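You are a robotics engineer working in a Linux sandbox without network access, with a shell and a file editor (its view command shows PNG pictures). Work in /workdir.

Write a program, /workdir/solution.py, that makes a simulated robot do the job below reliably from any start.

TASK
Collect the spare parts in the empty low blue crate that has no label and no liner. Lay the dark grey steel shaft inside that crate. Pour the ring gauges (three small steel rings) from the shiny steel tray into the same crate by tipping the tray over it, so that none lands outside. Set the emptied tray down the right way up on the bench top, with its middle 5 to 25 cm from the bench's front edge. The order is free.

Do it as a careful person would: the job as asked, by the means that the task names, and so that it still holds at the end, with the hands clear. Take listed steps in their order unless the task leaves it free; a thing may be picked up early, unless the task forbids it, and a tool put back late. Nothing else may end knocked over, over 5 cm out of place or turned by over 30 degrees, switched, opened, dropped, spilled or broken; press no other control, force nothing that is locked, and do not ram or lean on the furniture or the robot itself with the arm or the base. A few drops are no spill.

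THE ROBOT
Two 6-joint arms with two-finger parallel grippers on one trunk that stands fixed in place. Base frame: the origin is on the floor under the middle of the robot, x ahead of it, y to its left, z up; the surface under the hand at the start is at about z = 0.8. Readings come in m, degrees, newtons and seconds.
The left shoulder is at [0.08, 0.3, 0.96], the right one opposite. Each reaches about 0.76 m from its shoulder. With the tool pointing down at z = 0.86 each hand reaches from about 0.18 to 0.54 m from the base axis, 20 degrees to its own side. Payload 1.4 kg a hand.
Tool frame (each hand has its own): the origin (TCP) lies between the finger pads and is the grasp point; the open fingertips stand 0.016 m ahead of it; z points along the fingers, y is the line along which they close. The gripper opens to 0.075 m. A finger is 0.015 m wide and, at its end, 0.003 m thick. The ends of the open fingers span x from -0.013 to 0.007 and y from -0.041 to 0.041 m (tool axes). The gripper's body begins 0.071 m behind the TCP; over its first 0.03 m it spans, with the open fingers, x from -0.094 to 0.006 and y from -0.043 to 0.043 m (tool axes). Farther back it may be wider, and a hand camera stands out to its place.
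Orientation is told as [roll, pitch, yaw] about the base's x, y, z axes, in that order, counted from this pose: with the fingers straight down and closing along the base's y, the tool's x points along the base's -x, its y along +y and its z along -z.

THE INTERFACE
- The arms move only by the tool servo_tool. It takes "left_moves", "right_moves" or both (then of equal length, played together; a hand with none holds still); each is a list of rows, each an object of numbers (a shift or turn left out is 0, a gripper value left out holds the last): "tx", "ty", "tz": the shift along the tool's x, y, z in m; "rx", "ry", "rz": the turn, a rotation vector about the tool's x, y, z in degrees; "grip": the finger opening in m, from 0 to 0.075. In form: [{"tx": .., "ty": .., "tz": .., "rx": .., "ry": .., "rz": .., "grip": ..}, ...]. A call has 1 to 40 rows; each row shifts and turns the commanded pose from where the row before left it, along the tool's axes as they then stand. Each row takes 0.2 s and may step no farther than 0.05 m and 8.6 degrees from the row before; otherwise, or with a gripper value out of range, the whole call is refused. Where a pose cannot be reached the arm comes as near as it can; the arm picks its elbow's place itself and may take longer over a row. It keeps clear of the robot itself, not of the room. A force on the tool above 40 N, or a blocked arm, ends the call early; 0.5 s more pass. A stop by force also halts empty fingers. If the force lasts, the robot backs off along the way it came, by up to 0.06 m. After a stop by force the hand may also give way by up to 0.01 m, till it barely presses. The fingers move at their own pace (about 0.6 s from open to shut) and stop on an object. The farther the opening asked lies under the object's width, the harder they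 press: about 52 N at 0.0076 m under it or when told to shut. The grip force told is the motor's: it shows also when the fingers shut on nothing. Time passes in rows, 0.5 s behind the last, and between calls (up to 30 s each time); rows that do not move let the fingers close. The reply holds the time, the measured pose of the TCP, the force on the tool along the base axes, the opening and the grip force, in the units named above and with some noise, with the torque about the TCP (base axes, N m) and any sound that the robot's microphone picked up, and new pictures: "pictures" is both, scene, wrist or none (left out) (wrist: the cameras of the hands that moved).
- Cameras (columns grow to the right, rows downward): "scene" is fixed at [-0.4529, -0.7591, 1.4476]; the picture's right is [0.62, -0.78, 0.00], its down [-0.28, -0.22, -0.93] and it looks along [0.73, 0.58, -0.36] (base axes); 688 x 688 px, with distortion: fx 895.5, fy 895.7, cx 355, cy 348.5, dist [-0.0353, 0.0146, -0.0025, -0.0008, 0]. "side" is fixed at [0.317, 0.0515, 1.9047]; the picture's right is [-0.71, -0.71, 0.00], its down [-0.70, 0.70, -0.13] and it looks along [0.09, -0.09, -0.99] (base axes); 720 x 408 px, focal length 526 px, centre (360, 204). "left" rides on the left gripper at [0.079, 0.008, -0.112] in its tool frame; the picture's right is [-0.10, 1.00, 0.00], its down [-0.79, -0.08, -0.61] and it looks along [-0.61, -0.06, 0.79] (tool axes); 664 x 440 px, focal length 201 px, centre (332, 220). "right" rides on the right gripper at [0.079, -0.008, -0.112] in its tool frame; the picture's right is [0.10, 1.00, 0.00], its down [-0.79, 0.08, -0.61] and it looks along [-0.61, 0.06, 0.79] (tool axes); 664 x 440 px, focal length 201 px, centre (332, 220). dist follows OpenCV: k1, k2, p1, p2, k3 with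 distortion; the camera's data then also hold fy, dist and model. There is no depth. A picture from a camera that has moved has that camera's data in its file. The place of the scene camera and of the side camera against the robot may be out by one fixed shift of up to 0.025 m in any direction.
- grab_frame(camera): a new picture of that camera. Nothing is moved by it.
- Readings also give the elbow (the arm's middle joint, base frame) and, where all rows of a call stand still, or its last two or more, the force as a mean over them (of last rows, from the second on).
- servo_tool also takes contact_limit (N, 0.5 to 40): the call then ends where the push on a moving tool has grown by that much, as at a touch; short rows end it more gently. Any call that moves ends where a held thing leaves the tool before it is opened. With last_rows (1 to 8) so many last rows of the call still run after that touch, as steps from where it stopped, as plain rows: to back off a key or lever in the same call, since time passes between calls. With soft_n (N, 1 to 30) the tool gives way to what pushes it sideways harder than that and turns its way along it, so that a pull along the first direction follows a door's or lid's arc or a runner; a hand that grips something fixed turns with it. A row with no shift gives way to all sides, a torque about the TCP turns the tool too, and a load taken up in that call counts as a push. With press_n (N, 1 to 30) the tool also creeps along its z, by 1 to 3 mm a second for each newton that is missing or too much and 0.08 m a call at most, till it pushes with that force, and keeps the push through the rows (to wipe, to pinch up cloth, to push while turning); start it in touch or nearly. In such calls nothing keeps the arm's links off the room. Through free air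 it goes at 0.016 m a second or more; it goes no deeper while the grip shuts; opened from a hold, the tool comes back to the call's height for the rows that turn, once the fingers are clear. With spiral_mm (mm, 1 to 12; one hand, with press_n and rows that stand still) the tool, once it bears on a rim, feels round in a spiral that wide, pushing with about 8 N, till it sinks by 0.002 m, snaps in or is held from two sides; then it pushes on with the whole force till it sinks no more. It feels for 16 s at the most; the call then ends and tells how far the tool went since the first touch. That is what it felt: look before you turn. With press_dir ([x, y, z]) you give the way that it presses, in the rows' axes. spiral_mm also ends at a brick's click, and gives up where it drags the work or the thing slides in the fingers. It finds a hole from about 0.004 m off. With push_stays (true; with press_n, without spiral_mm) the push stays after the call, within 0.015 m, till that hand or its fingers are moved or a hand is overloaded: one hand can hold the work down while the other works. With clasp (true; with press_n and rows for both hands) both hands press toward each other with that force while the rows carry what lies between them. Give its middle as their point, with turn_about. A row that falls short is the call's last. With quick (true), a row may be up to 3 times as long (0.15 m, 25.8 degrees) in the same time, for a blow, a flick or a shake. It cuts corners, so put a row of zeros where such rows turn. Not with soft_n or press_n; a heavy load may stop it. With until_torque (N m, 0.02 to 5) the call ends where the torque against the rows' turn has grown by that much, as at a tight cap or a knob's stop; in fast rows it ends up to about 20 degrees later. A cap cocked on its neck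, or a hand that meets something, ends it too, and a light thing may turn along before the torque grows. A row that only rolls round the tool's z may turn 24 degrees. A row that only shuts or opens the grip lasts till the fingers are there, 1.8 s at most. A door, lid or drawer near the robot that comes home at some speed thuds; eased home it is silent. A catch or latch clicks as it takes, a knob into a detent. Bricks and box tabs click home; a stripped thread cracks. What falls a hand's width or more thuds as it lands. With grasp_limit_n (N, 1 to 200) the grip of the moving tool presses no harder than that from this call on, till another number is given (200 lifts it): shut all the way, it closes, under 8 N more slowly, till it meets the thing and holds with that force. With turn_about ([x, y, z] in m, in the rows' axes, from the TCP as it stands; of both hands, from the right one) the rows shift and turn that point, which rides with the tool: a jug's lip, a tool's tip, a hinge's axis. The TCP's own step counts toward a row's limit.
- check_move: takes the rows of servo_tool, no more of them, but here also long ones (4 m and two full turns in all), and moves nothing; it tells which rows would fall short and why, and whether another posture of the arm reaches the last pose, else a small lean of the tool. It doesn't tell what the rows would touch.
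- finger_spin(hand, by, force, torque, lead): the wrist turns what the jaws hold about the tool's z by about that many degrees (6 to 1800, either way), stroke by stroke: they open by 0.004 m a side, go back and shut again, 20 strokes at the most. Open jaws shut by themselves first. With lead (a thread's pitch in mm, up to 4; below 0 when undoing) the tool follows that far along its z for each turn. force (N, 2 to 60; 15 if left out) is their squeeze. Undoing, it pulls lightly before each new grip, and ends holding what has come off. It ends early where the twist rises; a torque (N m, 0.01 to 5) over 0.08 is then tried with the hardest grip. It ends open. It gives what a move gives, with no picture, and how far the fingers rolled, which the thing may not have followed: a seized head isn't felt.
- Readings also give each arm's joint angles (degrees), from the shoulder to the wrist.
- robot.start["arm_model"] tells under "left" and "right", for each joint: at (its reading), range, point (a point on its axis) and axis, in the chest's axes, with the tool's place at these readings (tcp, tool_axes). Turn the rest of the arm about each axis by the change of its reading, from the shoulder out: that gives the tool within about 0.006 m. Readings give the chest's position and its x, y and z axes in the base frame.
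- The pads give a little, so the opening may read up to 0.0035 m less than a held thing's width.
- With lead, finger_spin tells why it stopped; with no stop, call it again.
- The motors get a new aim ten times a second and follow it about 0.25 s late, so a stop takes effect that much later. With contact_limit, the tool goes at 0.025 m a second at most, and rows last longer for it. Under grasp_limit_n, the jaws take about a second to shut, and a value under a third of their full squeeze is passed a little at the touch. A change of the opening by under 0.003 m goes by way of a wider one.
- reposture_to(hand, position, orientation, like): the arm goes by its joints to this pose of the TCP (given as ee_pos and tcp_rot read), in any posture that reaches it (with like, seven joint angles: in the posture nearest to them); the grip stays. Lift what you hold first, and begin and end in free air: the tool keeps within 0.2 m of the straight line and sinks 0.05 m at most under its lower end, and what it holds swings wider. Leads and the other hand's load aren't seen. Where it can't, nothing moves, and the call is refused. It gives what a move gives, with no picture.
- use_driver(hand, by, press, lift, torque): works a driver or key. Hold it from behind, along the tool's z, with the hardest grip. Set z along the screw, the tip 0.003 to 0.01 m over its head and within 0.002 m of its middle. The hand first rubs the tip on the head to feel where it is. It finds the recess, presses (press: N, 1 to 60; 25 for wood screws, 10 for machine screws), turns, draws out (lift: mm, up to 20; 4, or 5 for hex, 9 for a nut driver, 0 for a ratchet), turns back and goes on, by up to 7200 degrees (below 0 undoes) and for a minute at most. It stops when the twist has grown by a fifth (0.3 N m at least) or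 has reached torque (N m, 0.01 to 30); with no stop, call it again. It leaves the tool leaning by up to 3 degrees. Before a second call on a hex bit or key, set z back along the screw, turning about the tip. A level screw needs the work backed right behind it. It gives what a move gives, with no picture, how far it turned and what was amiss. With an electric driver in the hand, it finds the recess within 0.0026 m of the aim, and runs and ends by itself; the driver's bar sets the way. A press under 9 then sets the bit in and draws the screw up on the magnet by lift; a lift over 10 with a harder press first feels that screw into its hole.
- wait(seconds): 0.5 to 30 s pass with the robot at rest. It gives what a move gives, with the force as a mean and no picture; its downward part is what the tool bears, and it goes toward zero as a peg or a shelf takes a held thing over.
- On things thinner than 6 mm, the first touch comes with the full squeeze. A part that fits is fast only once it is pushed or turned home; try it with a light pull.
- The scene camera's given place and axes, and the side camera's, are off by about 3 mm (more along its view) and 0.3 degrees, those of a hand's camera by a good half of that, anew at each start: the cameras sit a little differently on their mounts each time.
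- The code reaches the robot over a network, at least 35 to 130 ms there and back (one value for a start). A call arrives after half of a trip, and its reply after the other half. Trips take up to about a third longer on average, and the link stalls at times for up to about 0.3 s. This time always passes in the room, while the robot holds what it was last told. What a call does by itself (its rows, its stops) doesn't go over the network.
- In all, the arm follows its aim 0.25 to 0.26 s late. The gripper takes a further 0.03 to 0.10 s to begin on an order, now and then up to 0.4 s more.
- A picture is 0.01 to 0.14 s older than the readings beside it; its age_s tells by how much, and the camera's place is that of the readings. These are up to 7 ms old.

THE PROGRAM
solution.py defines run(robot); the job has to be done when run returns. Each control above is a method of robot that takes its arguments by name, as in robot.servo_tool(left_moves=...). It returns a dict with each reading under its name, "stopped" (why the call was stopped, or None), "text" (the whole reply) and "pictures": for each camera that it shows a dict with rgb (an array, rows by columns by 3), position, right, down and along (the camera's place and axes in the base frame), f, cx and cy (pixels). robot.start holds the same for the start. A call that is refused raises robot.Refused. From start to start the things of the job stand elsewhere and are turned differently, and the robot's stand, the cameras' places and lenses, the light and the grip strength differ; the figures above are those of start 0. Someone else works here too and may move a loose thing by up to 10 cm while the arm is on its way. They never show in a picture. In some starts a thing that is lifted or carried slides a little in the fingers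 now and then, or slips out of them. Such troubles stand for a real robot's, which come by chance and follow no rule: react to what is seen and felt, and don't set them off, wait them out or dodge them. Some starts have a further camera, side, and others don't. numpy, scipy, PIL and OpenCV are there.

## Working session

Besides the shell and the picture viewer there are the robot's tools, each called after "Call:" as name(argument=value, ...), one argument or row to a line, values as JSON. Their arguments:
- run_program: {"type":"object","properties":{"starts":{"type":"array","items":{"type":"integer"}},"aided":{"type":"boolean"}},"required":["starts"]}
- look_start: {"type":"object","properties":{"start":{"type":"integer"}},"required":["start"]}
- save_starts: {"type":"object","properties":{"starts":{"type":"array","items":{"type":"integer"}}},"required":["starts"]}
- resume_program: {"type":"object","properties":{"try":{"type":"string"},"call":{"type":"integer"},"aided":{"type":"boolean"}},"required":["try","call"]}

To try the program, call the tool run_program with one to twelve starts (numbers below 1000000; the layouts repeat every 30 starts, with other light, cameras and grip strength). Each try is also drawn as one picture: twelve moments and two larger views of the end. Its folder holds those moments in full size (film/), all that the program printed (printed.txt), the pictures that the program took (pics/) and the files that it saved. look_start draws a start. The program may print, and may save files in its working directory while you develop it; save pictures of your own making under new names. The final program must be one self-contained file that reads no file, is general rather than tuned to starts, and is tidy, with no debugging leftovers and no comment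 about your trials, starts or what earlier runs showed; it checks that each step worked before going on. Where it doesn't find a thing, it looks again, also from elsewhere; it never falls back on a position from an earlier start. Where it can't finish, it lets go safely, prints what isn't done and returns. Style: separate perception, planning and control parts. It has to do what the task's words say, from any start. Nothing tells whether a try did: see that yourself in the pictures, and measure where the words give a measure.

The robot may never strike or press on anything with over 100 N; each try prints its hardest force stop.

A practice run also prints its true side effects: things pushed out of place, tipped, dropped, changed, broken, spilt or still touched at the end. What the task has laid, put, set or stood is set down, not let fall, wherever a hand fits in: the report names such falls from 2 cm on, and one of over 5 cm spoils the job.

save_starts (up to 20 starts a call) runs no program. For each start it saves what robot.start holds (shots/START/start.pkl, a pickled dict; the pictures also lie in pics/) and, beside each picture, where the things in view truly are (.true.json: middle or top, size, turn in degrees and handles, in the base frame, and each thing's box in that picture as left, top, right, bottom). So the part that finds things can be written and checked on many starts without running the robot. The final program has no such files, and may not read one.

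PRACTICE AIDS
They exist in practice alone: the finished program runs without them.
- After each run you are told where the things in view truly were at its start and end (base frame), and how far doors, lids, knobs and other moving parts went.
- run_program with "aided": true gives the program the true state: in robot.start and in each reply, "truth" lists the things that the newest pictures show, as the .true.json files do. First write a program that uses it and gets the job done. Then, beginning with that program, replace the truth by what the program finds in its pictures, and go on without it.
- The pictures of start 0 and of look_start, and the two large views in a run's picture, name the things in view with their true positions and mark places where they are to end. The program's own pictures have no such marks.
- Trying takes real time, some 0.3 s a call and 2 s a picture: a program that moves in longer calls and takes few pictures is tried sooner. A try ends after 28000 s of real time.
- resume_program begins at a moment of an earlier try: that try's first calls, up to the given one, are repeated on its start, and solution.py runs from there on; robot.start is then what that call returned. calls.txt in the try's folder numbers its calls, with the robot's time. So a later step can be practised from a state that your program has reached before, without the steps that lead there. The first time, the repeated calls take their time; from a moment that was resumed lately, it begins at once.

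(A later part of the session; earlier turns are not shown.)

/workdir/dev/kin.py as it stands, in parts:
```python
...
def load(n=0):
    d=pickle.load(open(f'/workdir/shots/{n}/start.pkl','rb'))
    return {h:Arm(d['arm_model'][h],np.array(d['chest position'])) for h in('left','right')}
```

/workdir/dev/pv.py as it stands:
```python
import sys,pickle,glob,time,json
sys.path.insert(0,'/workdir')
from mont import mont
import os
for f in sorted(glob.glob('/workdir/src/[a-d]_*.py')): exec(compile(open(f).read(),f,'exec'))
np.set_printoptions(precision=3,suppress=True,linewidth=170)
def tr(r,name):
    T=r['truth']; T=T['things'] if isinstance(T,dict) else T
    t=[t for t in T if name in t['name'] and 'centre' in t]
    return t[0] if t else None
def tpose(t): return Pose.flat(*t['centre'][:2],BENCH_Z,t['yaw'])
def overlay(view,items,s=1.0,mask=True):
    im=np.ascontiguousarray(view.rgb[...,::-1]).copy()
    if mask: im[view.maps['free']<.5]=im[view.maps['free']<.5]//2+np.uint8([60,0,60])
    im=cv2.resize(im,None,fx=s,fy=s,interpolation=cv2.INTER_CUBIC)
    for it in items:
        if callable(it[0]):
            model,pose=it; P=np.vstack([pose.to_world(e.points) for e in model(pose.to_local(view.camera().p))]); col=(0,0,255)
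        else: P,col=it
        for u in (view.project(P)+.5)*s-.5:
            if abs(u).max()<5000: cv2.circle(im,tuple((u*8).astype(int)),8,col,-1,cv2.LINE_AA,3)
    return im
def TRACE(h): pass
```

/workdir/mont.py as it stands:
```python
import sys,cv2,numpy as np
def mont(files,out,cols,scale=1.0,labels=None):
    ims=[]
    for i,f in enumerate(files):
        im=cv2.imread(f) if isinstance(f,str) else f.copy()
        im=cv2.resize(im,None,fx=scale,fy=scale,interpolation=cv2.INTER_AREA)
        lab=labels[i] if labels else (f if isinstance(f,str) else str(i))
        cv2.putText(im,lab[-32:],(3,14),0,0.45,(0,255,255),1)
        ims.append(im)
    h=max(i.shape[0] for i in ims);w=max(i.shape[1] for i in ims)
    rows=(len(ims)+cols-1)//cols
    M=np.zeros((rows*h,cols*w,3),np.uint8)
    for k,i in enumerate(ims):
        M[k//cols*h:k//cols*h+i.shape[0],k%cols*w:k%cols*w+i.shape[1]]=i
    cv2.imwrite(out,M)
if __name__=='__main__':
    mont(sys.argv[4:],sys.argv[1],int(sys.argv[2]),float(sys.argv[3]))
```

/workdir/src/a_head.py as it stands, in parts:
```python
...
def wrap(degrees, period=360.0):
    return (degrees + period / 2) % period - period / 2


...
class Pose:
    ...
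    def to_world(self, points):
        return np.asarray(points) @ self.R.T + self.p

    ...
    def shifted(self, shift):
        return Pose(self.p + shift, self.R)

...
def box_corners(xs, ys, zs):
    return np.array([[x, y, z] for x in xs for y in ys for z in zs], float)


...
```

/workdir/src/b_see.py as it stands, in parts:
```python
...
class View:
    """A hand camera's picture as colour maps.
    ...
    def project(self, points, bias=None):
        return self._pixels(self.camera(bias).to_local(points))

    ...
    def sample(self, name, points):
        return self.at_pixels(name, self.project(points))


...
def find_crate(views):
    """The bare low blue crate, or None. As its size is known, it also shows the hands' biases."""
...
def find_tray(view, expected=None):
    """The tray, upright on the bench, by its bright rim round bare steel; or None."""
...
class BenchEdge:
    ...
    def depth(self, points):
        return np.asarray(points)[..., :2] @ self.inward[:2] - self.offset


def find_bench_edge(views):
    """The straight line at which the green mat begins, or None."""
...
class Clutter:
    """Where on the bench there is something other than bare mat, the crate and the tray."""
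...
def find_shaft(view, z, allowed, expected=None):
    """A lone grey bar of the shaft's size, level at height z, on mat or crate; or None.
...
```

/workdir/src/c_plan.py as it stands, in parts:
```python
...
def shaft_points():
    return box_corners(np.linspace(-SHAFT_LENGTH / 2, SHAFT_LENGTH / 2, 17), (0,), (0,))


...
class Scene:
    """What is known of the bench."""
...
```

Call:
run_program(
  starts=[60,62,66,69,71,74,77,78],
  aided=true,
)

```text
start 60: the program ran to its end; ended at 15 s after 12 calls; force stops 0; side effects: none; picture: runs/007_start60/film.png
truly, at the start (base frame, m): dark steel shaft middle [0.445, 0.324, 0.805], turned -1.0 degrees; empty low crate top [0.475, 0.05, 0.814], turned 0.0 degrees; steel wash tray middle [0.47, -0.27, 0.822], turned 0.0 degrees; empty low crate middle [0.475, 0.05, 0.837], turned 0.0 degrees; 12 mm GO ring gauge middle [0.378, -0.27, 0.809], turned -90.0 degrees; 6 mm GO ring gauge middle [0.47, -0.27, 0.809], turned -90.0 degrees; 5 mm GO ring gauge middle [0.424, -0.27, 0.809], turned -90.0 degrees; front of the inspection bench top [0.465, -0.5, 0.8], turned -90.0 degrees; 8 mm GO ring gauge middle [0.635, -0.235, 0.805], turned -103.0 degrees; left bench drawer middle [0.493, 0.23, 0.652], slid to 0.0 (shut 0.0, open 0.34); 10 mm GO ring gauge middle [0.635, -0.155, 0.805], turned -78.0 degrees; dial needle middle [0.664, -0.43, 0.931], turned to -0.1 degrees (shut 0.0, open 576.0); dial plunger middle [0.675, -0.43, 0.874], slid to -0.0 (shut 0.0, open 0.008); steel shaft middle [0.706, 0.351, 0.819], turned -90.0 degrees; dial arm middle [0.688, -0.434, 0.925], turned to -0.0 degrees (shut 0.0, open 100.0); steel shaft middle [0.716, 0.351, 0.819], turned -90.0 degrees
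truly, at the end (base frame, m): dark steel shaft middle [0.445, 0.324, 0.805], turned -1.0 degrees; empty low crate top [0.475, 0.05, 0.814], turned 0.0 degrees; steel wash tray middle [0.47, -0.27, 0.822], turned 0.0 degrees; empty low crate middle [0.475, 0.05, 0.837], turned 0.0 degrees; 12 mm GO ring gauge middle [0.378, -0.27, 0.809], turned -90.0 degrees; 6 mm GO ring gauge middle [0.47, -0.27, 0.809], turned -90.0 degrees; 5 mm GO ring gauge middle [0.424, -0.27, 0.809], turned -90.0 degrees; front of the inspection bench top [0.465, -0.5, 0.8], turned -90.0 degrees; dial arm middle [0.688, -0.434, 0.925], turned to -0.0 degrees (shut 0.0, open 100.0); dial plunger middle [0.675, -0.43, 0.874], slid to -0.0 (shut 0.0, open 0.008); 8 mm GO ring gauge middle [0.635, -0.235, 0.805], turned -103.0 degrees
truly, parts that move: left bench drawer slides from 0 (shut) to 340 (open) mm: 0 at the start, 0 to 0 on the way, 0 at the end; dial needle turns from 0 (shut) to 576 (open) degrees: -0.1 at the start, -0.1 to -0.1 on the way, -0.1 at the end; dial plunger slides from 0 (shut) to 8 (open) mm: -0 at the start, -0 to -0 on the way, -0 at the end; dial arm turns from 0 (shut) to 100 (open) degrees: -0 at the start, -0 to -0 on the way, -0 at the end; lid of the gauge case turns from 0 (shut) to 105 (open) degrees: -0 at the start, -0 to -0 on the way, -0 at the end

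start 62: the program ran to its end; ended at 16 s after 12 calls; force stops 0; side effects: none; picture: runs/007_start62/film.png
truly, at the start (base frame, m): dark steel shaft middle [0.469, 0.395, 0.805], turned -76.0 degrees; empty low crate top [0.525, 0.0, 0.814], turned 0.0 degrees; steel wash tray middle [0.52, -0.32, 0.822], turned 0.0 degrees; empty low crate middle [0.525, 0.0, 0.837], turned 0.0 degrees; 12 mm GO ring gauge middle [0.428, -0.32, 0.809], turned -90.0 degrees; 6 mm GO ring gauge middle [0.52, -0.32, 0.809], turned -90.0 degrees; 5 mm GO ring gauge middle [0.474, -0.32, 0.809], turned -90.0 degrees; front of the inspection bench top [0.515, -0.55, 0.8], turned -90.0 degrees; 8 mm GO ring gauge middle [0.685, -0.285, 0.805], turned -103.0 degrees; 10 mm GO ring gauge middle [0.685, -0.205, 0.805], turned -78.0 degrees; dial plunger middle [0.725, -0.48, 0.874], slid to -0.0 (shut 0.0, open 0.008); dial arm middle [0.738, -0.484, 0.925], turned to -0.0 degrees (shut 0.0, open 100.0); lid of the gauge case middle [0.829, -0.25, 0.824], turned to -0.0 degrees (shut 0.0, open 105.0); wooden gauge case middle [0.83, -0.25, 0.81], turned -90.0 degrees
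truly, at the end (base frame, m): dark steel shaft middle [0.469, 0.395, 0.805], turned -76.0 degrees; empty low crate top [0.525, 0.0, 0.814], turned 0.0 degrees; steel wash tray middle [0.52, -0.32, 0.822], turned 0.0 degrees; empty low crate middle [0.525, 0.0, 0.837], turned 0.0 degrees; 12 mm GO ring gauge middle [0.428, -0.32, 0.809], turned -90.0 degrees; 6 mm GO ring gauge middle [0.52, -0.32, 0.809], turned -90.0 degrees; 5 mm GO ring gauge middle [0.474, -0.32, 0.809], turned -90.0 degrees; front of the inspection bench top [0.515, -0.55, 0.8], turned -90.0 degrees
truly, parts that move: dial plunger slides from 0 (shut) to 8 (open) mm: -0 at the start, -0 to -0 on the way, -0 at the end; dial arm turns from 0 (shut) to 100 (open) degrees: -0 at the start, -0 to -0 on the way, -0 at the end; lid of the gauge case turns from 0 (shut) to 105 (open) degrees: -0 at the start, -0 to -0 on the way, -0 at the end; left bench drawer slides from 0 (shut) to 340 (open) mm: 0 at the start, 0 to 0 on the way, 0 at the end

start 66: the program ran to its end; ended at 16 s after 12 calls; force stops 0; side effects: none; picture: runs/007_start66/film.png
truly, at the start (base frame, m): dark steel shaft middle [0.536, 0.425, 0.805], turned 82.0 degrees; empty low crate top [0.475, 0.05, 0.814], turned 0.0 degrees; steel wash tray middle [0.47, -0.27, 0.822], turned 0.0 degrees; empty low crate middle [0.475, 0.05, 0.837], turned 0.0 degrees; 12 mm GO ring gauge middle [0.378, -0.27, 0.809], turned -90.0 degrees; 6 mm GO ring gauge middle [0.47, -0.27, 0.809], turned -90.0 degrees; 5 mm GO ring gauge middle [0.424, -0.27, 0.809], turned -90.0 degrees; front of the inspection bench top [0.465, -0.5, 0.8], turned -90.0 degrees; 8 mm GO ring gauge middle [0.635, -0.235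, 0.805], turned -103.0 degrees; 10 mm GO ring gauge middle [0.635, -0.155, 0.805], turned -78.0 degrees; dial needle middle [0.664, -0.43, 0.931], turned to -0.1 degrees (shut 0.0, open 576.0); dial arm middle [0.688, -0.434, 0.925], turned to -0.0 degrees (shut 0.0, open 100.0); lid of the gauge case middle [0.779, -0.2, 0.824], turned to -0.0 degrees (shut 0.0, open 105.0); wooden gauge case middle [0.78, -0.2, 0.81], turned -90.0 degrees
truly, at the end (base frame, m): dark steel shaft middle [0.536, 0.425, 0.805], turned 82.0 degrees; empty low crate top [0.475, 0.05, 0.814], turned 0.0 degrees; steel wash tray middle [0.47, -0.27, 0.822], turned 0.0 degrees; empty low crate middle [0.475, 0.05, 0.837], turned 0.0 degrees; 12 mm GO ring gauge middle [0.378, -0.27, 0.809], turned -90.0 degrees; 6 mm GO ring gauge middle [0.47, -0.27, 0.809], turned -90.0 degrees; 5 mm GO ring gauge middle [0.424, -0.27, 0.809], turned -90.0 degrees; front of the inspection bench top [0.465, -0.5, 0.8], turned -90.0 degrees; dial arm middle [0.688, -0.434, 0.925], turned to -0.0 degrees (shut 0.0, open 100.0); 8 mm GO ring gauge middle [0.635, -0.235, 0.805], turned -103.0 degrees
truly, parts that move: dial needle turns from 0 (shut) to 576 (open) degrees: -0.1 at the start, -0.1 to -0.1 on the way, -0.1 at the end; dial arm turns from 0 (shut) to 100 (open) degrees: -0 at the start, -0 to -0 on the way, -0 at the end; lid of the gauge case turns from 0 (shut) to 105 (open) degrees: -0 at the start, -0 to -0 on the way, -0 at the end; left bench drawer slides from 0 (shut) to 340 (open) mm: 0 at the start, 0 to 0 on the way, 0 at the end; dial plunger slides from 0 (shut) to 8 (open) mm: -0 at the start, -0 to -0 on the way, -0 at the end

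start 69: the program ran to its end; ended at 15 s after 12 calls; force stops 0; side effects: none; picture: runs/007_start69/film.png
truly, at the start (base frame, m): dark steel shaft middle [0.371, 0.24, 0.805], turned 178.0 degrees; empty low crate top [0.425, -0.05, 0.814], turned 0.0 degrees; steel wash tray middle [0.42, -0.37, 0.822], turned 0.0 degrees; empty low crate middle [0.425, -0.05, 0.837], turned 0.0 degrees; 12 mm GO ring gauge middle [0.328, -0.37, 0.809], turned -90.0 degrees; 6 mm GO ring gauge middle [0.42, -0.37, 0.809], turned -90.0 degrees; 5 mm GO ring gauge middle [0.374, -0.37, 0.809], turned -90.0 degrees; front of the inspection bench top [0.415, -0.6, 0.8], turned -90.0 degrees; 8 mm GO ring gauge middle [0.585, -0.335, 0.805], turned -103.0 degrees; 10 mm GO ring gauge middle [0.585, -0.255, 0.805], turned -78.0 degrees; steel shaft middle [0.625, 0.252, 0.819], turned -90.0 degrees; steel shaft middle [0.636, 0.25, 0.819], turned -90.0 degrees; steel shaft middle [0.646, 0.248, 0.819], turned -90.0 degrees; steel shaft middle [0.656, 0.251, 0.819], turned -90.0 degrees; steel shaft middle [0.666, 0.251, 0.819], turned -90.0 degrees; steel shaft middle [0.676, 0.251, 0.819], turned -90.0 degrees
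truly, at the end (base frame, m): dark steel shaft middle [0.371, 0.24, 0.805], turned 178.0 degrees; empty low crate top [0.425, -0.05, 0.814], turned 0.0 degrees; steel wash tray middle [0.42, -0.37, 0.822], turned 0.0 degrees; empty low crate middle [0.425, -0.05, 0.837], turned 0.0 degrees; 12 mm GO ring gauge middle [0.328, -0.37, 0.809], turned -90.0 degrees; 6 mm GO ring gauge middle [0.42, -0.37, 0.809], turned -90.0 degrees; 5 mm GO ring gauge middle [0.374, -0.37, 0.809], turned -90.0 degrees; front of the inspection bench top [0.415, -0.6, 0.8], turned -90.0 degrees; dial needle middle [0.614, -0.53, 0.931], turned to -0.1 degrees (shut 0.0, open 576.0); 8 mm GO ring gauge middle [0.585, -0.335, 0.805], turned -103.0 degrees; dial arm middle [0.638, -0.534, 0.925], turned to -0.0 degrees (shut 0.0, open 100.0); dial plunger middle [0.625, -0.53, 0.874], slid to -0.0 (shut 0.0, open 0.008); 10 mm GO ring gauge middle [0.585, -0.255, 0.805], turned -78.0 degrees; steel shaft middle [0.625, 0.252, 0.819], turned -90.0 degrees; steel shaft middle [0.636, 0.25, 0.819], turned -90.0 degrees; steel shaft middle [0.646, 0.248, 0.819], turned -90.0 degrees
truly, parts that move: dial needle turns from 0 (shut) to 576 (open) degrees: -0.1 at the start, -0.1 to -0.1 on the way, -0.1 at the end; dial plunger slides from 0 (shut) to 8 (open) mm: -0 at the start, -0 to -0 on the way, -0 at the end; dial arm turns from 0 (shut) to 100 (open) degrees: -0 at the start, -0 to -0 on the way, -0 at the end; lid of the gauge case turns from 0 (shut) to 105 (open) degrees: -0 at the start, -0 to -0 on the way, -0 at the end; left bench drawer slides from 0 (shut) to 340 (open) mm: 0 at the start, 0 to 0 on the way, 0 at the end

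start 71: the program ran to its end; ended at 15 s after 12 calls; force stops 0; side effects: none; picture: runs/007_start71/film.png
truly, at the start (base frame, m): dark steel shaft middle [0.509, 0.344, 0.805], turned 133.0 degrees; empty low crate top [0.525, 0.0, 0.814], turned 0.0 degrees; steel wash tray middle [0.52, -0.32, 0.822], turned 0.0 degrees; empty low crate middle [0.525, 0.0, 0.837], turned 0.0 degrees; 12 mm GO ring gauge middle [0.428, -0.32, 0.809], turned -90.0 degrees; 6 mm GO ring gauge middle [0.52, -0.32, 0.809], turned -90.0 degrees; 5 mm GO ring gauge middle [0.474, -0.32, 0.809], turned -90.0 degrees; front of the inspection bench top [0.515, -0.55, 0.8], turned -90.0 degrees; 8 mm GO ring gauge middle [0.685, -0.285, 0.805], turned -103.0 degrees; 10 mm GO ring gauge middle [0.685, -0.205, 0.805], turned -78.0 degrees; dial plunger middle [0.725, -0.48, 0.874], slid to -0.0 (shut 0.0, open 0.008); dial arm middle [0.738, -0.484, 0.925], turned to -0.0 degrees (shut 0.0, open 100.0); lid of the gauge case middle [0.829, -0.25, 0.824], turned to -0.0 degrees (shut 0.0, open 105.0); wooden gauge case middle [0.83, -0.25, 0.81], turned -90.0 degrees
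truly, at the end (base frame, m): dark steel shaft middle [0.509, 0.344, 0.805], turned 133.0 degrees; empty low crate top [0.525, 0.0, 0.814], turned 0.0 degrees; steel wash tray middle [0.52, -0.32, 0.822], turned 0.0 degrees; empty low crate middle [0.525, 0.0, 0.837], turned 0.0 degrees; 12 mm GO ring gauge middle [0.428, -0.32, 0.809], turned -90.0 degrees; 6 mm GO ring gauge middle [0.52, -0.32, 0.809], turned -90.0 degrees; 5 mm GO ring gauge middle [0.474, -0.32, 0.809], turned -90.0 degrees; front of the inspection bench top [0.515, -0.55, 0.8], turned -90.0 degrees
truly, parts that move: dial plunger slides from 0 (shut) to 8 (open) mm: -0 at the start, -0 to -0 on the way, -0 at the end; dial arm turns from 0 (shut) to 100 (open) degrees: -0 at the start, -0 to -0 on the way, -0 at the end; lid of the gauge case turns from 0 (shut) to 105 (open) degrees: -0 at the start, -0 to -0 on the way, -0 at the end

start 74: the program ran to its end; ended at 15 s after 12 calls; force stops 0; side effects: none; picture: runs/007_start74/film.png
truly, at the start (base frame, m): dark steel shaft middle [0.418, 0.187, 0.805], turned -4.0 degrees; empty low crate top [0.475, -0.05, 0.814], turned 0.0 degrees; steel wash tray middle [0.47, -0.37, 0.822], turned 0.0 degrees; empty low crate middle [0.475, -0.05, 0.837], turned 0.0 degrees; 12 mm GO ring gauge middle [0.378, -0.37, 0.809], turned -90.0 degrees; 6 mm GO ring gauge middle [0.47, -0.37, 0.809], turned -90.0 degrees; 5 mm GO ring gauge middle [0.424, -0.37, 0.809], turned -90.0 degrees; front of the inspection bench top [0.465, -0.6, 0.8], turned -90.0 degrees; 8 mm GO ring gauge middle [0.635, -0.335, 0.805], turned -103.0 degrees; 10 mm GO ring gauge middle [0.635, -0.255, 0.805], turned -78.0 degrees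; steel shaft middle [0.675, 0.252, 0.819], turned -90.0 degrees; steel shaft middle [0.686, 0.25, 0.819], turned -90.0 degrees; left bench drawer middle [0.493, 0.13, 0.652], slid to 0.0 (shut 0.0, open 0.34); steel shaft middle [0.696, 0.248, 0.819], turned -90.0 degrees; steel shaft middle [0.706, 0.251, 0.819], turned -90.0 degrees; steel shaft middle [0.716, 0.251, 0.819], turned -90.0 degrees
truly, at the end (base frame, m): dark steel shaft middle [0.418, 0.187, 0.805], turned -4.0 degrees; empty low crate top [0.475, -0.05, 0.814], turned 0.0 degrees; steel wash tray middle [0.47, -0.37, 0.822], turned 0.0 degrees; empty low crate middle [0.475, -0.05, 0.837], turned 0.0 degrees; 12 mm GO ring gauge middle [0.378, -0.37, 0.809], turned -90.0 degrees; 6 mm GO ring gauge middle [0.47, -0.37, 0.809], turned -90.0 degrees; 5 mm GO ring gauge middle [0.424, -0.37, 0.809], turned -90.0 degrees; front of the inspection bench top [0.465, -0.6, 0.8], turned -90.0 degrees; 8 mm GO ring gauge middle [0.635, -0.335, 0.805], turned -103.0 degrees; dial arm middle [0.688, -0.534, 0.925], turned to -0.0 degrees (shut 0.0, open 100.0); 10 mm GO ring gauge middle [0.635, -0.255, 0.805], turned -78.0 degrees
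truly, parts that move: left bench drawer slides from 0 (shut) to 340 (open) mm: 0 at the start, 0 to 0 on the way, 0 at the end; dial needle turns from 0 (shut) to 576 (open) degrees: -0.1 at the start, -0.1 to -0.1 on the way, -0.1 at the end; dial plunger slides from 0 (shut) to 8 (open) mm: -0 at the start, -0 to -0 on the way, -0 at the end; dial arm turns from 0 (shut) to 100 (open) degrees: -0 at the start, -0 to -0 on the way, -0 at the end; lid of the gauge case turns from 0 (shut) to 105 (open) degrees: -0 at the start, -0 to -0 on the way, -0 at the end

start 77: the program ran to its end; ended at 16 s after 12 calls; force stops 0; side effects: none; picture: runs/007_start77/film.png
truly, at the start (base frame, m): dark steel shaft middle [0.404, 0.307, 0.805], turned 105.0 degrees; empty low crate top [0.475, -0.05, 0.814], turned 0.0 degrees; steel wash tray middle [0.47, -0.37, 0.822], turned 0.0 degrees; empty low crate middle [0.475, -0.05, 0.837], turned 0.0 degrees; 12 mm GO ring gauge middle [0.378, -0.37, 0.809], turned -90.0 degrees; 6 mm GO ring gauge middle [0.47, -0.37, 0.809], turned -90.0 degrees; 5 mm GO ring gauge middle [0.424, -0.37, 0.809], turned -90.0 degrees; front of the inspection bench top [0.465, -0.6, 0.8], turned -90.0 degrees; 8 mm GO ring gauge middle [0.635, -0.335, 0.805], turned -103.0 degrees; 10 mm GO ring gauge middle [0.635, -0.255, 0.805], turned -78.0 degrees; left bench drawer middle [0.493, 0.13, 0.652], slid to 0.0 (shut 0.0, open 0.34); steel shaft middle [0.696, 0.248, 0.819], turned -90.0 degrees; steel shaft middle [0.706, 0.251, 0.819], turned -90.0 degrees; steel shaft middle [0.716, 0.251, 0.819], turned -90.0 degrees; steel shaft middle [0.726, 0.251, 0.819], turned -90.0 degrees; steel shaft middle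 [0.737, 0.249, 0.819], turned -90.0 degrees
truly, at the end (base frame, m): dark steel shaft middle [0.404, 0.307, 0.805], turned 105.0 degrees; empty low crate top [0.475, -0.05, 0.814], turned 0.0 degrees; steel wash tray middle [0.47, -0.37, 0.822], turned 0.0 degrees; empty low crate middle [0.475, -0.05, 0.837], turned 0.0 degrees; 12 mm GO ring gauge middle [0.378, -0.37, 0.809], turned -90.0 degrees; 6 mm GO ring gauge middle [0.47, -0.37, 0.809], turned -90.0 degrees; 5 mm GO ring gauge middle [0.424, -0.37, 0.809], turned -90.0 degrees; front of the inspection bench top [0.465, -0.6, 0.8], turned -90.0 degrees; 8 mm GO ring gauge middle [0.635, -0.335, 0.805], turned -103.0 degrees; dial arm middle [0.688, -0.534, 0.925], turned to -0.0 degrees (shut 0.0, open 100.0); dial plunger middle [0.675, -0.53, 0.874], slid to -0.0 (shut 0.0, open 0.008); 10 mm GO ring gauge middle [0.635, -0.255, 0.805], turned -78.0 degrees
truly, parts that move: left bench drawer slides from 0 (shut) to 340 (open) mm: 0 at the start, 0 to 0 on the way, 0 at the end; dial needle turns from 0 (shut) to 576 (open) degrees: -0.1 at the start, -0.1 to -0.1 on the way, -0.1 at the end; dial plunger slides from 0 (shut) to 8 (open) mm: -0 at the start, -0 to -0 on the way, -0 at the end; dial arm turns from 0 (shut) to 100 (open) degrees: -0 at the start, -0 to -0 on the way, -0 at the end; lid of the gauge case turns from 0 (shut) to 105 (open) degrees: -0 at the start, -0 to -0 on the way, -0 at the end

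start 78: the program ran to its end; ended at 16 s after 12 calls; force stops 0; side effects: none; picture: runs/007_start78/film.png
truly, at the start (base frame, m): dark steel shaft middle [0.425, 0.393, 0.805], turned -24.0 degrees; empty low crate top [0.425, 0.05, 0.814], turned 0.0 degrees; steel wash tray middle [0.42, -0.27, 0.822], turned 0.0 degrees; empty low crate middle [0.425, 0.05, 0.837], turned 0.0 degrees; 12 mm GO ring gauge middle [0.328, -0.27, 0.809], turned -90.0 degrees; 6 mm GO ring gauge middle [0.42, -0.27, 0.809], turned -90.0 degrees; 5 mm GO ring gauge middle [0.374, -0.27, 0.809], turned -90.0 degrees; front of the inspection bench top [0.415, -0.5, 0.8], turned -90.0 degrees; 8 mm GO ring gauge middle [0.585, -0.235, 0.805], turned -103.0 degrees; steel shaft middle [0.605, 0.352, 0.819], turned -90.0 degrees; steel shaft middle [0.615, 0.35, 0.819], turned -90.0 degrees; steel shaft middle [0.625, 0.352, 0.819], turned -90.0 degrees; 10 mm GO ring gauge middle [0.585, -0.155, 0.805], turned -78.0 degrees; left bench drawer middle [0.443, 0.23, 0.652], slid to 0.0 (shut 0.0, open 0.34); steel shaft middle [0.636, 0.35, 0.819], turned -90.0 degrees; dial needle middle [0.614, -0.43, 0.931], turned to -0.1 degrees (shut 0.0, open 576.0)
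truly, at the end (base frame, m): dark steel shaft middle [0.425, 0.393, 0.805], turned -24.0 degrees; empty low crate top [0.425, 0.05, 0.814], turned 0.0 degrees; steel wash tray middle [0.42, -0.27, 0.822], turned 0.0 degrees; empty low crate middle [0.425, 0.05, 0.837], turned 0.0 degrees; 12 mm GO ring gauge middle [0.328, -0.27, 0.809], turned -90.0 degrees; 6 mm GO ring gauge middle [0.42, -0.27, 0.809], turned -90.0 degrees; 5 mm GO ring gauge middle [0.374, -0.27, 0.809], turned -90.0 degrees; front of the inspection bench top [0.415, -0.5, 0.8], turned -90.0 degrees; dial arm middle [0.638, -0.434, 0.925], turned to -0.0 degrees (shut 0.0, open 100.0); steel shaft middle [0.605, 0.352, 0.819], turned -90.0 degrees; steel shaft middle [0.615, 0.35, 0.819], turned -90.0 degrees; steel shaft middle [0.625, 0.352, 0.819], turned -90.0 degrees; 8 mm GO ring gauge middle [0.585, -0.235, 0.805], turned -103.0 degrees; steel shaft middle [0.636, 0.35, 0.819], turned -90.0 degrees; steel shaft middle [0.646, 0.348, 0.819], turned -90.0 degrees; steel shaft middle [0.656, 0.351, 0.819], turned -90.0 degrees
truly, parts that move: left bench drawer slides from 0 (shut) to 340 (open) mm: 0 at the start, 0 to 0 on the way, 0 at the end; dial needle turns from 0 (shut) to 576 (open) degrees: -0.1 at the start, -0.1 to -0.1 on the way, -0.1 at the end; dial arm turns from 0 (shut) to 100 (open) degrees: -0 at the start, -0 to -0 on the way, -0 at the end; lid of the gauge case turns from 0 (shut) to 105 (open) degrees: -0 at the start, -0 to -0 on the way, -0 at the end; dial plunger slides from 0 (shut) to 8 (open) mm: -0 at the start, -0 to -0 on the way, -0 at the end
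```

```bash
cd /workdir/dev; head -4 ../runs/007_start60/trace.txt; cat > s3.py <<'EOF'
from pv import *
ims=[]
for f in sorted(glob.glob('/workdir/runs/007*/log.pkl')):
    log=pickle.load(open(f,'rb'))
    for k in range(3):
        t0=time.process_time()
        V=[View(r,n,np.zeros(6)) for n,b,r in log[2*k:2*k+2]]
        r=log[2*k][2]; r2=log[2*k+1][2]
        if k==0: C,T,S=tpose(tr(r,'empty low')),tpose(tr(r2,'wash tray')),tpose(tr(r,'dark steel'))
        c=find_crate(V); t1=time.process_time()
        if c is None: print(f[-10:-8],k,'no crate'); continue
        t=find_tray(V[1]); t2=time.process_time()
        e=find_bench_edge(V); cl=Clutter(V,e,c,t); sc=Scene(c,e,cl); t3=time.process_time()
        s=find_shaft(V[0],.805,sc.on_mat); t4=time.process_time()
        E=lambda a,b:'None' if a is None else f'{((a.p-b.p)[:2]*1e3).round().astype(int)} {wrap(a.yaw-b.yaw,180):.1f}'
        print(f[-10:-8],k,'crate',E(c,C),'tray',E(t,T),'shaft',E(s,S),'edge',round(e.depth(C.p),3),V[0].bias[:3].round(1),V[1].bias[:3].round(1),np.diff([t0,t1,t2,t3,t4]).round(1))
        if k==0 and f[-10:-8] in('66','69','74'):
            ims+=[overlay(V[0],[(crate_edges,c)]+([(s.to_world(shaft_points()),(0,255,255))] if s else []),.9),overlay(V[1],[(crate_edges,c)]+([(tray_edges,t)] if t else []),.9),cv2.resize(cv2.applyColorMap(np.uint8(np.clip(cl.gap*2500,0,255)),2)[:,:],None,fx=1.5,fy=1.5)]
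mont(ims,'/workdir/v/a.png',3)
EOF
python3 s3.py
```

```text
t=1.7 l p=[0.32  0.269 1.051] z=[ 0.28 -0.   -0.96] lag=[ 0 -1  1] F=[4.5, 0.3, 4.1] op=0.0001 q=[7, -5, 93, 77, 92, 6]  
t=2.5 l p=[0.32  0.269 1.051] z=[ 0.28 -0.   -0.96] lag=[ 0 -1  1] F=[2.7, 1.1, 1.5] op=0.0001 q=[7, -5, 93, 77, 92, 6]  
t=4.1 r p=[ 0.32 -0.27  1.05] z=[ 0.28  0.   -0.96] lag=[0 0 0] F=[-0.2, -0.5, -1.3] op=0.0 q=[7, -6, 93, 76, 92, 6]  
t=4.9 r p=[ 0.32  -0.269  1.05 ] z=[ 0.28  0.01 -0.96] lag=[0 1 0] F=[0.7, -1.3, 1.1] op=0.0 q=[7, -6, 93, 76, 92, 6]  
60 0 crate [-4 -2] -0.3 tray [-5 -1] 0.0 shaft [-15   0] -0.4 edge 0.161 [ 1.5  1.  -1.4] [0.8 1.1 0.5] [0.7 1.7 0.2 1. ]
60 1 crate [-4 -2] -0.8 tray [-8  0] -0.3 shaft [2 1] 1.0 edge 0.16 [ 0.8  1.6 -0.8] [1.3 0.2 1. ] [0.7 1.7 0.2 1. ]
60 2 crate [-5  2] 0.1 tray [-3  1] 0.4 shaft [-25   0] 0.1 edge 0.161 [ 1.4 -0.2 -1.5] [-0.   1.6  0.1] [0.7 1.8 0.2 1. ]
62 0 crate [-5  1] -0.4 tray [-5  3] 0.5 shaft [ 4 -2] -0.7 edge 0.159 [ 2.   0.4 -1.4] [ 0.7  0.4 -0.7] [0.7 1.8 0.2 1.1]
62 1 crate [-5 -2] -1.1 tray [-8  2] -0.1 shaft [ 324 -449] -15.5 edge 0.159 [ 1.4  1.3 -0.7] [ 0.9 -0.2 -0.2] [0.7 1.7 0.2 1. ]
62 2 crate [-5  1] 0.0 tray [-2  2] -0.1 shaft [ 1 -4] -0.5 edge 0.159 [ 1.7 -0.9 -1.6] [ 0.3  0.7 -1.2] [0.6 1.8 0.2 1. ]
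66 0 crate [-1 -1] 0.6 tray [2 1] 0.9 shaft [-6  0] 0.9 edge 0.158 [-0.5 -4.8  1. ] [-2.8 -0.8 -0.1] [0.6 1.7 0.2 1. ]
66 1 crate [0 2] 1.0 tray [5 5] 1.5 shaft [-8 -2] 1.1 edge 0.154 [ 2.9 -4.4  0.4] [-2.5  1.  -0.5] [0.6 1.7 0.2 1. ]
66 2 crate [ 1 -4] 0.1 tray [ 0 -1] 0.4 shaft [ 0 -8] 0.9 edge 0.153 [-3.4 -2.8  2.3] [-2.1 -2.7  0.3] [0.6 1.7 0.2 1. ]
69 0 crate [-1  2] -0.1 tray [-1  2] 0.1 shaft [17  0] 0.2 edge 0.155 [ 0.8  0.8 -3.4] [-0.4 -1.6 -1.3] [0.6 1.7 0.2 1. ]
69 1 crate [-1  0] 0.4 tray [2 2] 0.5 shaft [ 8 -1] 0.3 edge 0.155 [-0.2  1.7 -3.6] [-0.9 -1.8 -1.8] [0.7 1.7 0.2 1. ]
69 2 crate [-1  5] -0.0 tray [0 6] 0.2 shaft [11 -1] -0.0 edge 0.155 [ 1.1 -0.3 -3.6] [ 0.4 -1.3 -1.6] [0.7 1.8 0.2 1. ]
71 0 crate [-5 -1] -1.3 tray [-8  0] -0.8 shaft [ 0 -4] -1.2 edge 0.159 [ 2.6 -4.  -0.4] [1.9 2.4 0.3] [0.8 1.7 0.2 1. ]
71 1 crate [-4 -1] -1.7 tray [-13   0] -1.6 shaft [ 9 -7] -1.9 edge 0.159 [ 4.8 -1.4  0.1] [3.  0.8 0.8] [0.7 1.7 0.2 1. ]
71 2 crate [-5 -3] -0.2 tray [-5 -3] -0.4 shaft [  3 -12] -0.6 edge 0.159 [-0.7 -4.4  0. ] [ 0.2  2.8 -0. ] [0.7 1.7 0.2 1. ]
74 0 crate [-3  2] -0.3 tray [-5  1] 0.2 shaft [16  1] 2.6 edge 0.157 [-2.7  2.3  5.6] [ 2.1  0.6 -1.6] [0.6 1.7 0.2 1. ]
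74 1 crate [-5 -1] -0.6 tray [-8  1] -0.2 shaft [-7  2] 2.7 edge 0.158 [-3.6  0.2  6.3] [ 2.3 -1.1 -1.6] [0.6 1.7 0.2 1. ]
74 2 crate [-2  4] -0.1 tray [-2  3] 0.2 shaft [16  0] 2.9 edge 0.157 [-0.8  3.3  5.4] [ 0.8  1.9 -1.9] [0.6 1.7 0.2 1. ]
77 0 crate [-2  4] -0.2 tray [-3  2] 0.1 shaft [2 0] -0.1 edge 0.157 [ 1.6  2.  -0.6] [0.9 3.4 2.5] [0.6 1.7 0.2 1. ]
77 1 crate [-3 -1] -0.4 tray [-7  2] -0.5 shaft [ 3 -2] 0.0 edge 0.158 [0.4 2.6 0. ] [3.5 2.  2.4] [0.6 1.7 0.2 1. ]
77 2 crate [-5  2] 0.1 tray [-2 -2] 0.3 shaft [ 1 -4] 0.2 edge 0.157 [ 2.7  0.5 -0.9] [-1.7  3.1  2.5] [0.6 1.7 0.2 1. ]
78 0 crate [-1  2] -0.7 tray [-52   2] -0.5 shaft [5 1] -0.3 edge 0.155 [-3.4  3.7  5.4] [-0.2  4.9  0. ] [0.6 1.7 0.2 1. ]
78 1 crate [-2  2] -0.2 tray [-2  4] 0.1 shaft [ 4 11] -0.4 edge 0.155 [-6.3  0.9  5.5] [ 2.6  3.6 -0.9] [0.7 1.7 0.2 1. ]
78 2 crate [-3  2] 0.6 tray [-1 -2] 0.7 shaft [-2  3] 0.5 edge 0.159 [0.6 5.4 4. ] [-2.8  2.6 -0.4] [0.6 1.7 0.2 1. ]
```

View /workdir/v/a.png

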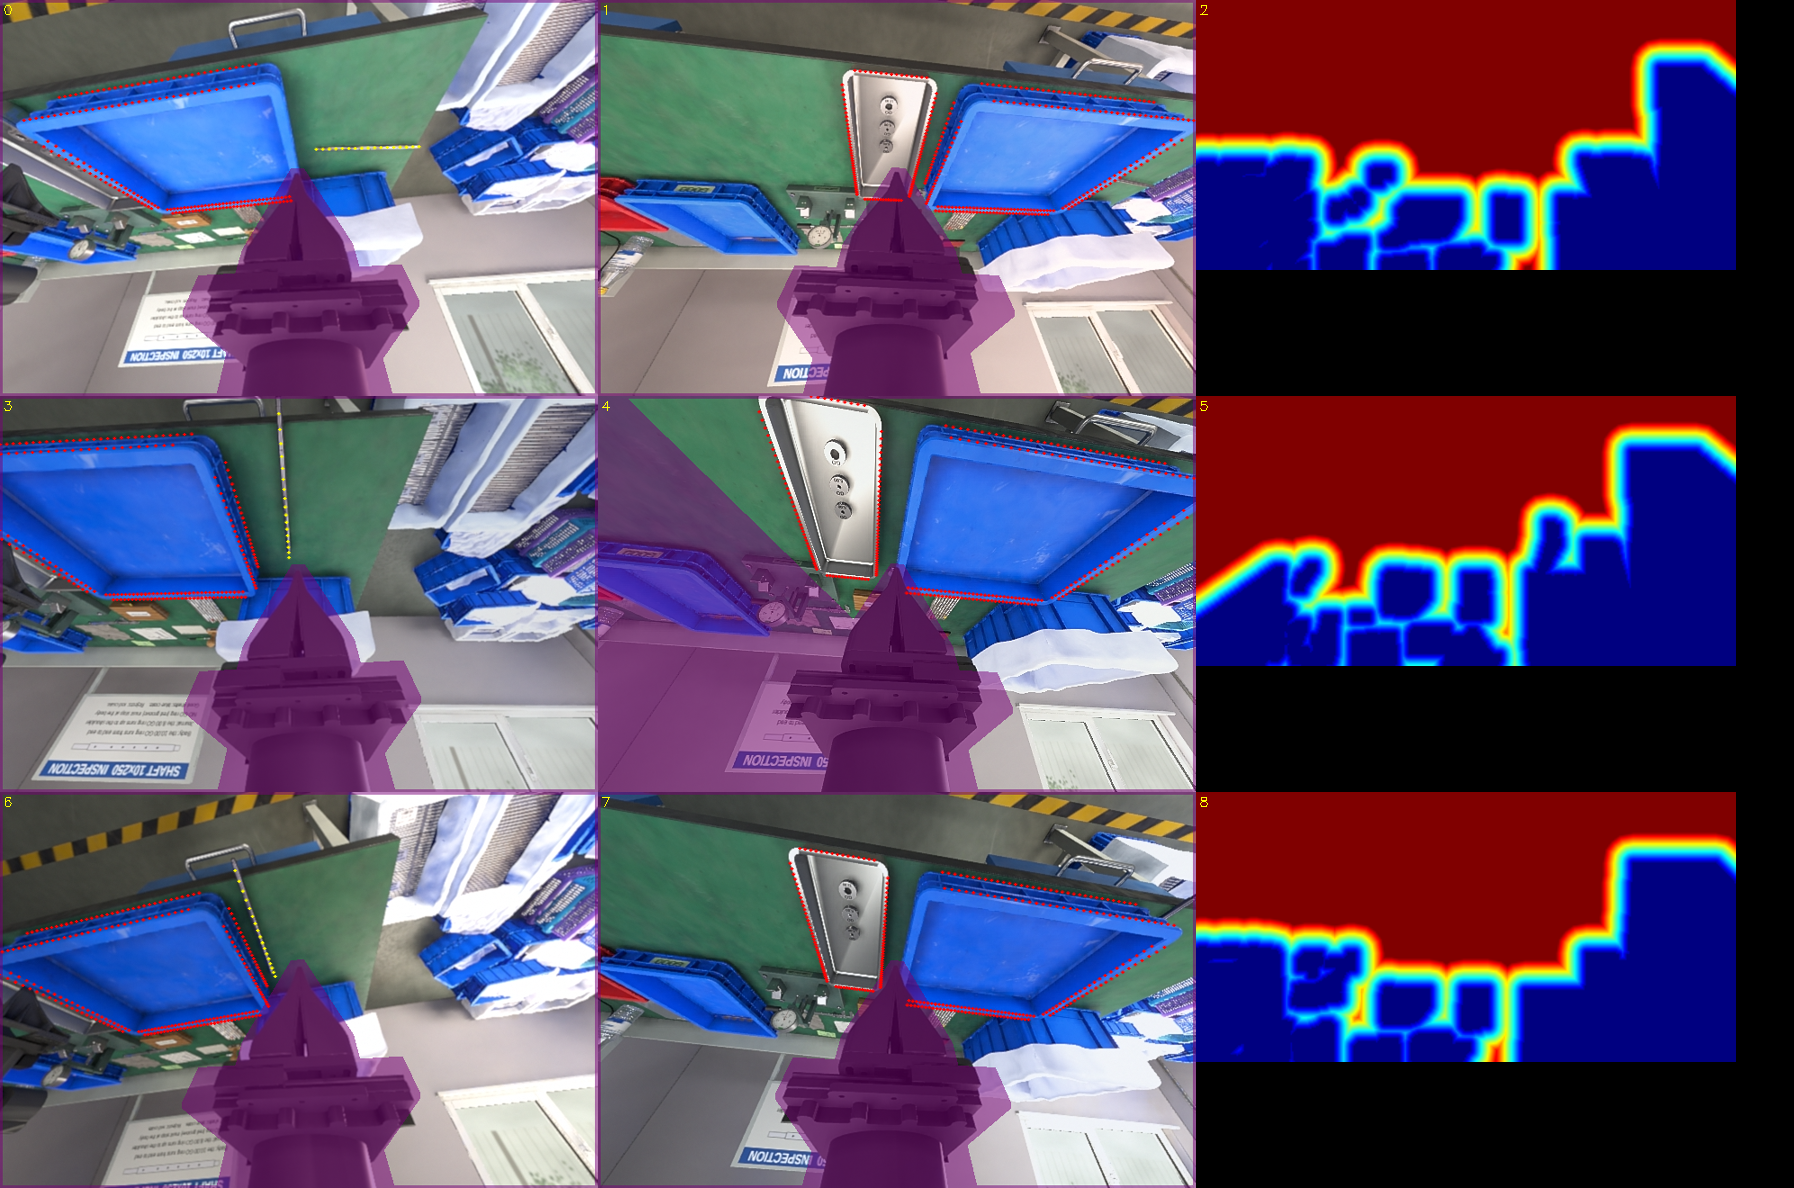

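```bash
cd /workdir/dev; cat > s4.py <<'EOF'
from pv import *
ims=[]
for st,k in((60,0),(60,2),(62,1),(69,0),(74,0),(78,1),(71,1)):
    log=pickle.load(open(f'/workdir/runs/007_start{st}/log.pkl','rb'))
    V=[View(r,n,np.zeros(6)) for n,b,r in log[2*k:2*k+2]]; c=find_crate(V); v=V[0]
    S=tpose(tr(log[0][2],'dark steel')).shifted(.005*Z)
    a,b=np.arange(-.17,.17,.0004),np.arange(-.018,.018,.0004)
    P=S.to_world(box_corners(a,b,(0,)).reshape(len(a),len(b),3)).transpose(1,0,2)
    px=v.project(P).astype(np.float32)
    im=cv2.remap(v.rgb[...,::-1],px,None,cv2.INTER_CUBIC)
    g=1-np.maximum(v.sample('green',P),v.sample('blue',P))
    ims+=[im,cv2.cvtColor(np.uint8(g*(.5+.5*v.sample('free',P))*255),cv2.COLOR_GRAY2BGR)]
    pts=np.array([[.35,-.55,.8],[c.p[0]+.17,c.p[1]-.47,.82],[c.p[0]+.18,c.p[1]-.42,.82]])
    u=V[1].project(pts).round().astype(int).clip(0,[663,439]); print(st,[V[1].rgb[y,x].tolist() for x,y in u])
mont(ims,'/workdir/v/a.png',2)
EOF
python3 s4.py
```

```text
60 [[51, 101, 75], [67, 90, 84], [42, 56, 50]]
60 [[55, 104, 78], [69, 92, 86], [59, 73, 69]]
62 [[50, 49, 47], [91, 111, 104], [45, 61, 53]]
69 [[72, 127, 94], [90, 114, 106], [44, 56, 51]]
74 [[62, 113, 87], [74, 96, 94], [47, 62, 59]]
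78 [[75, 127, 87], [95, 111, 95], [92, 103, 89]]
71 [[58, 57, 52], [112, 130, 115], [67, 75, 65]]
```

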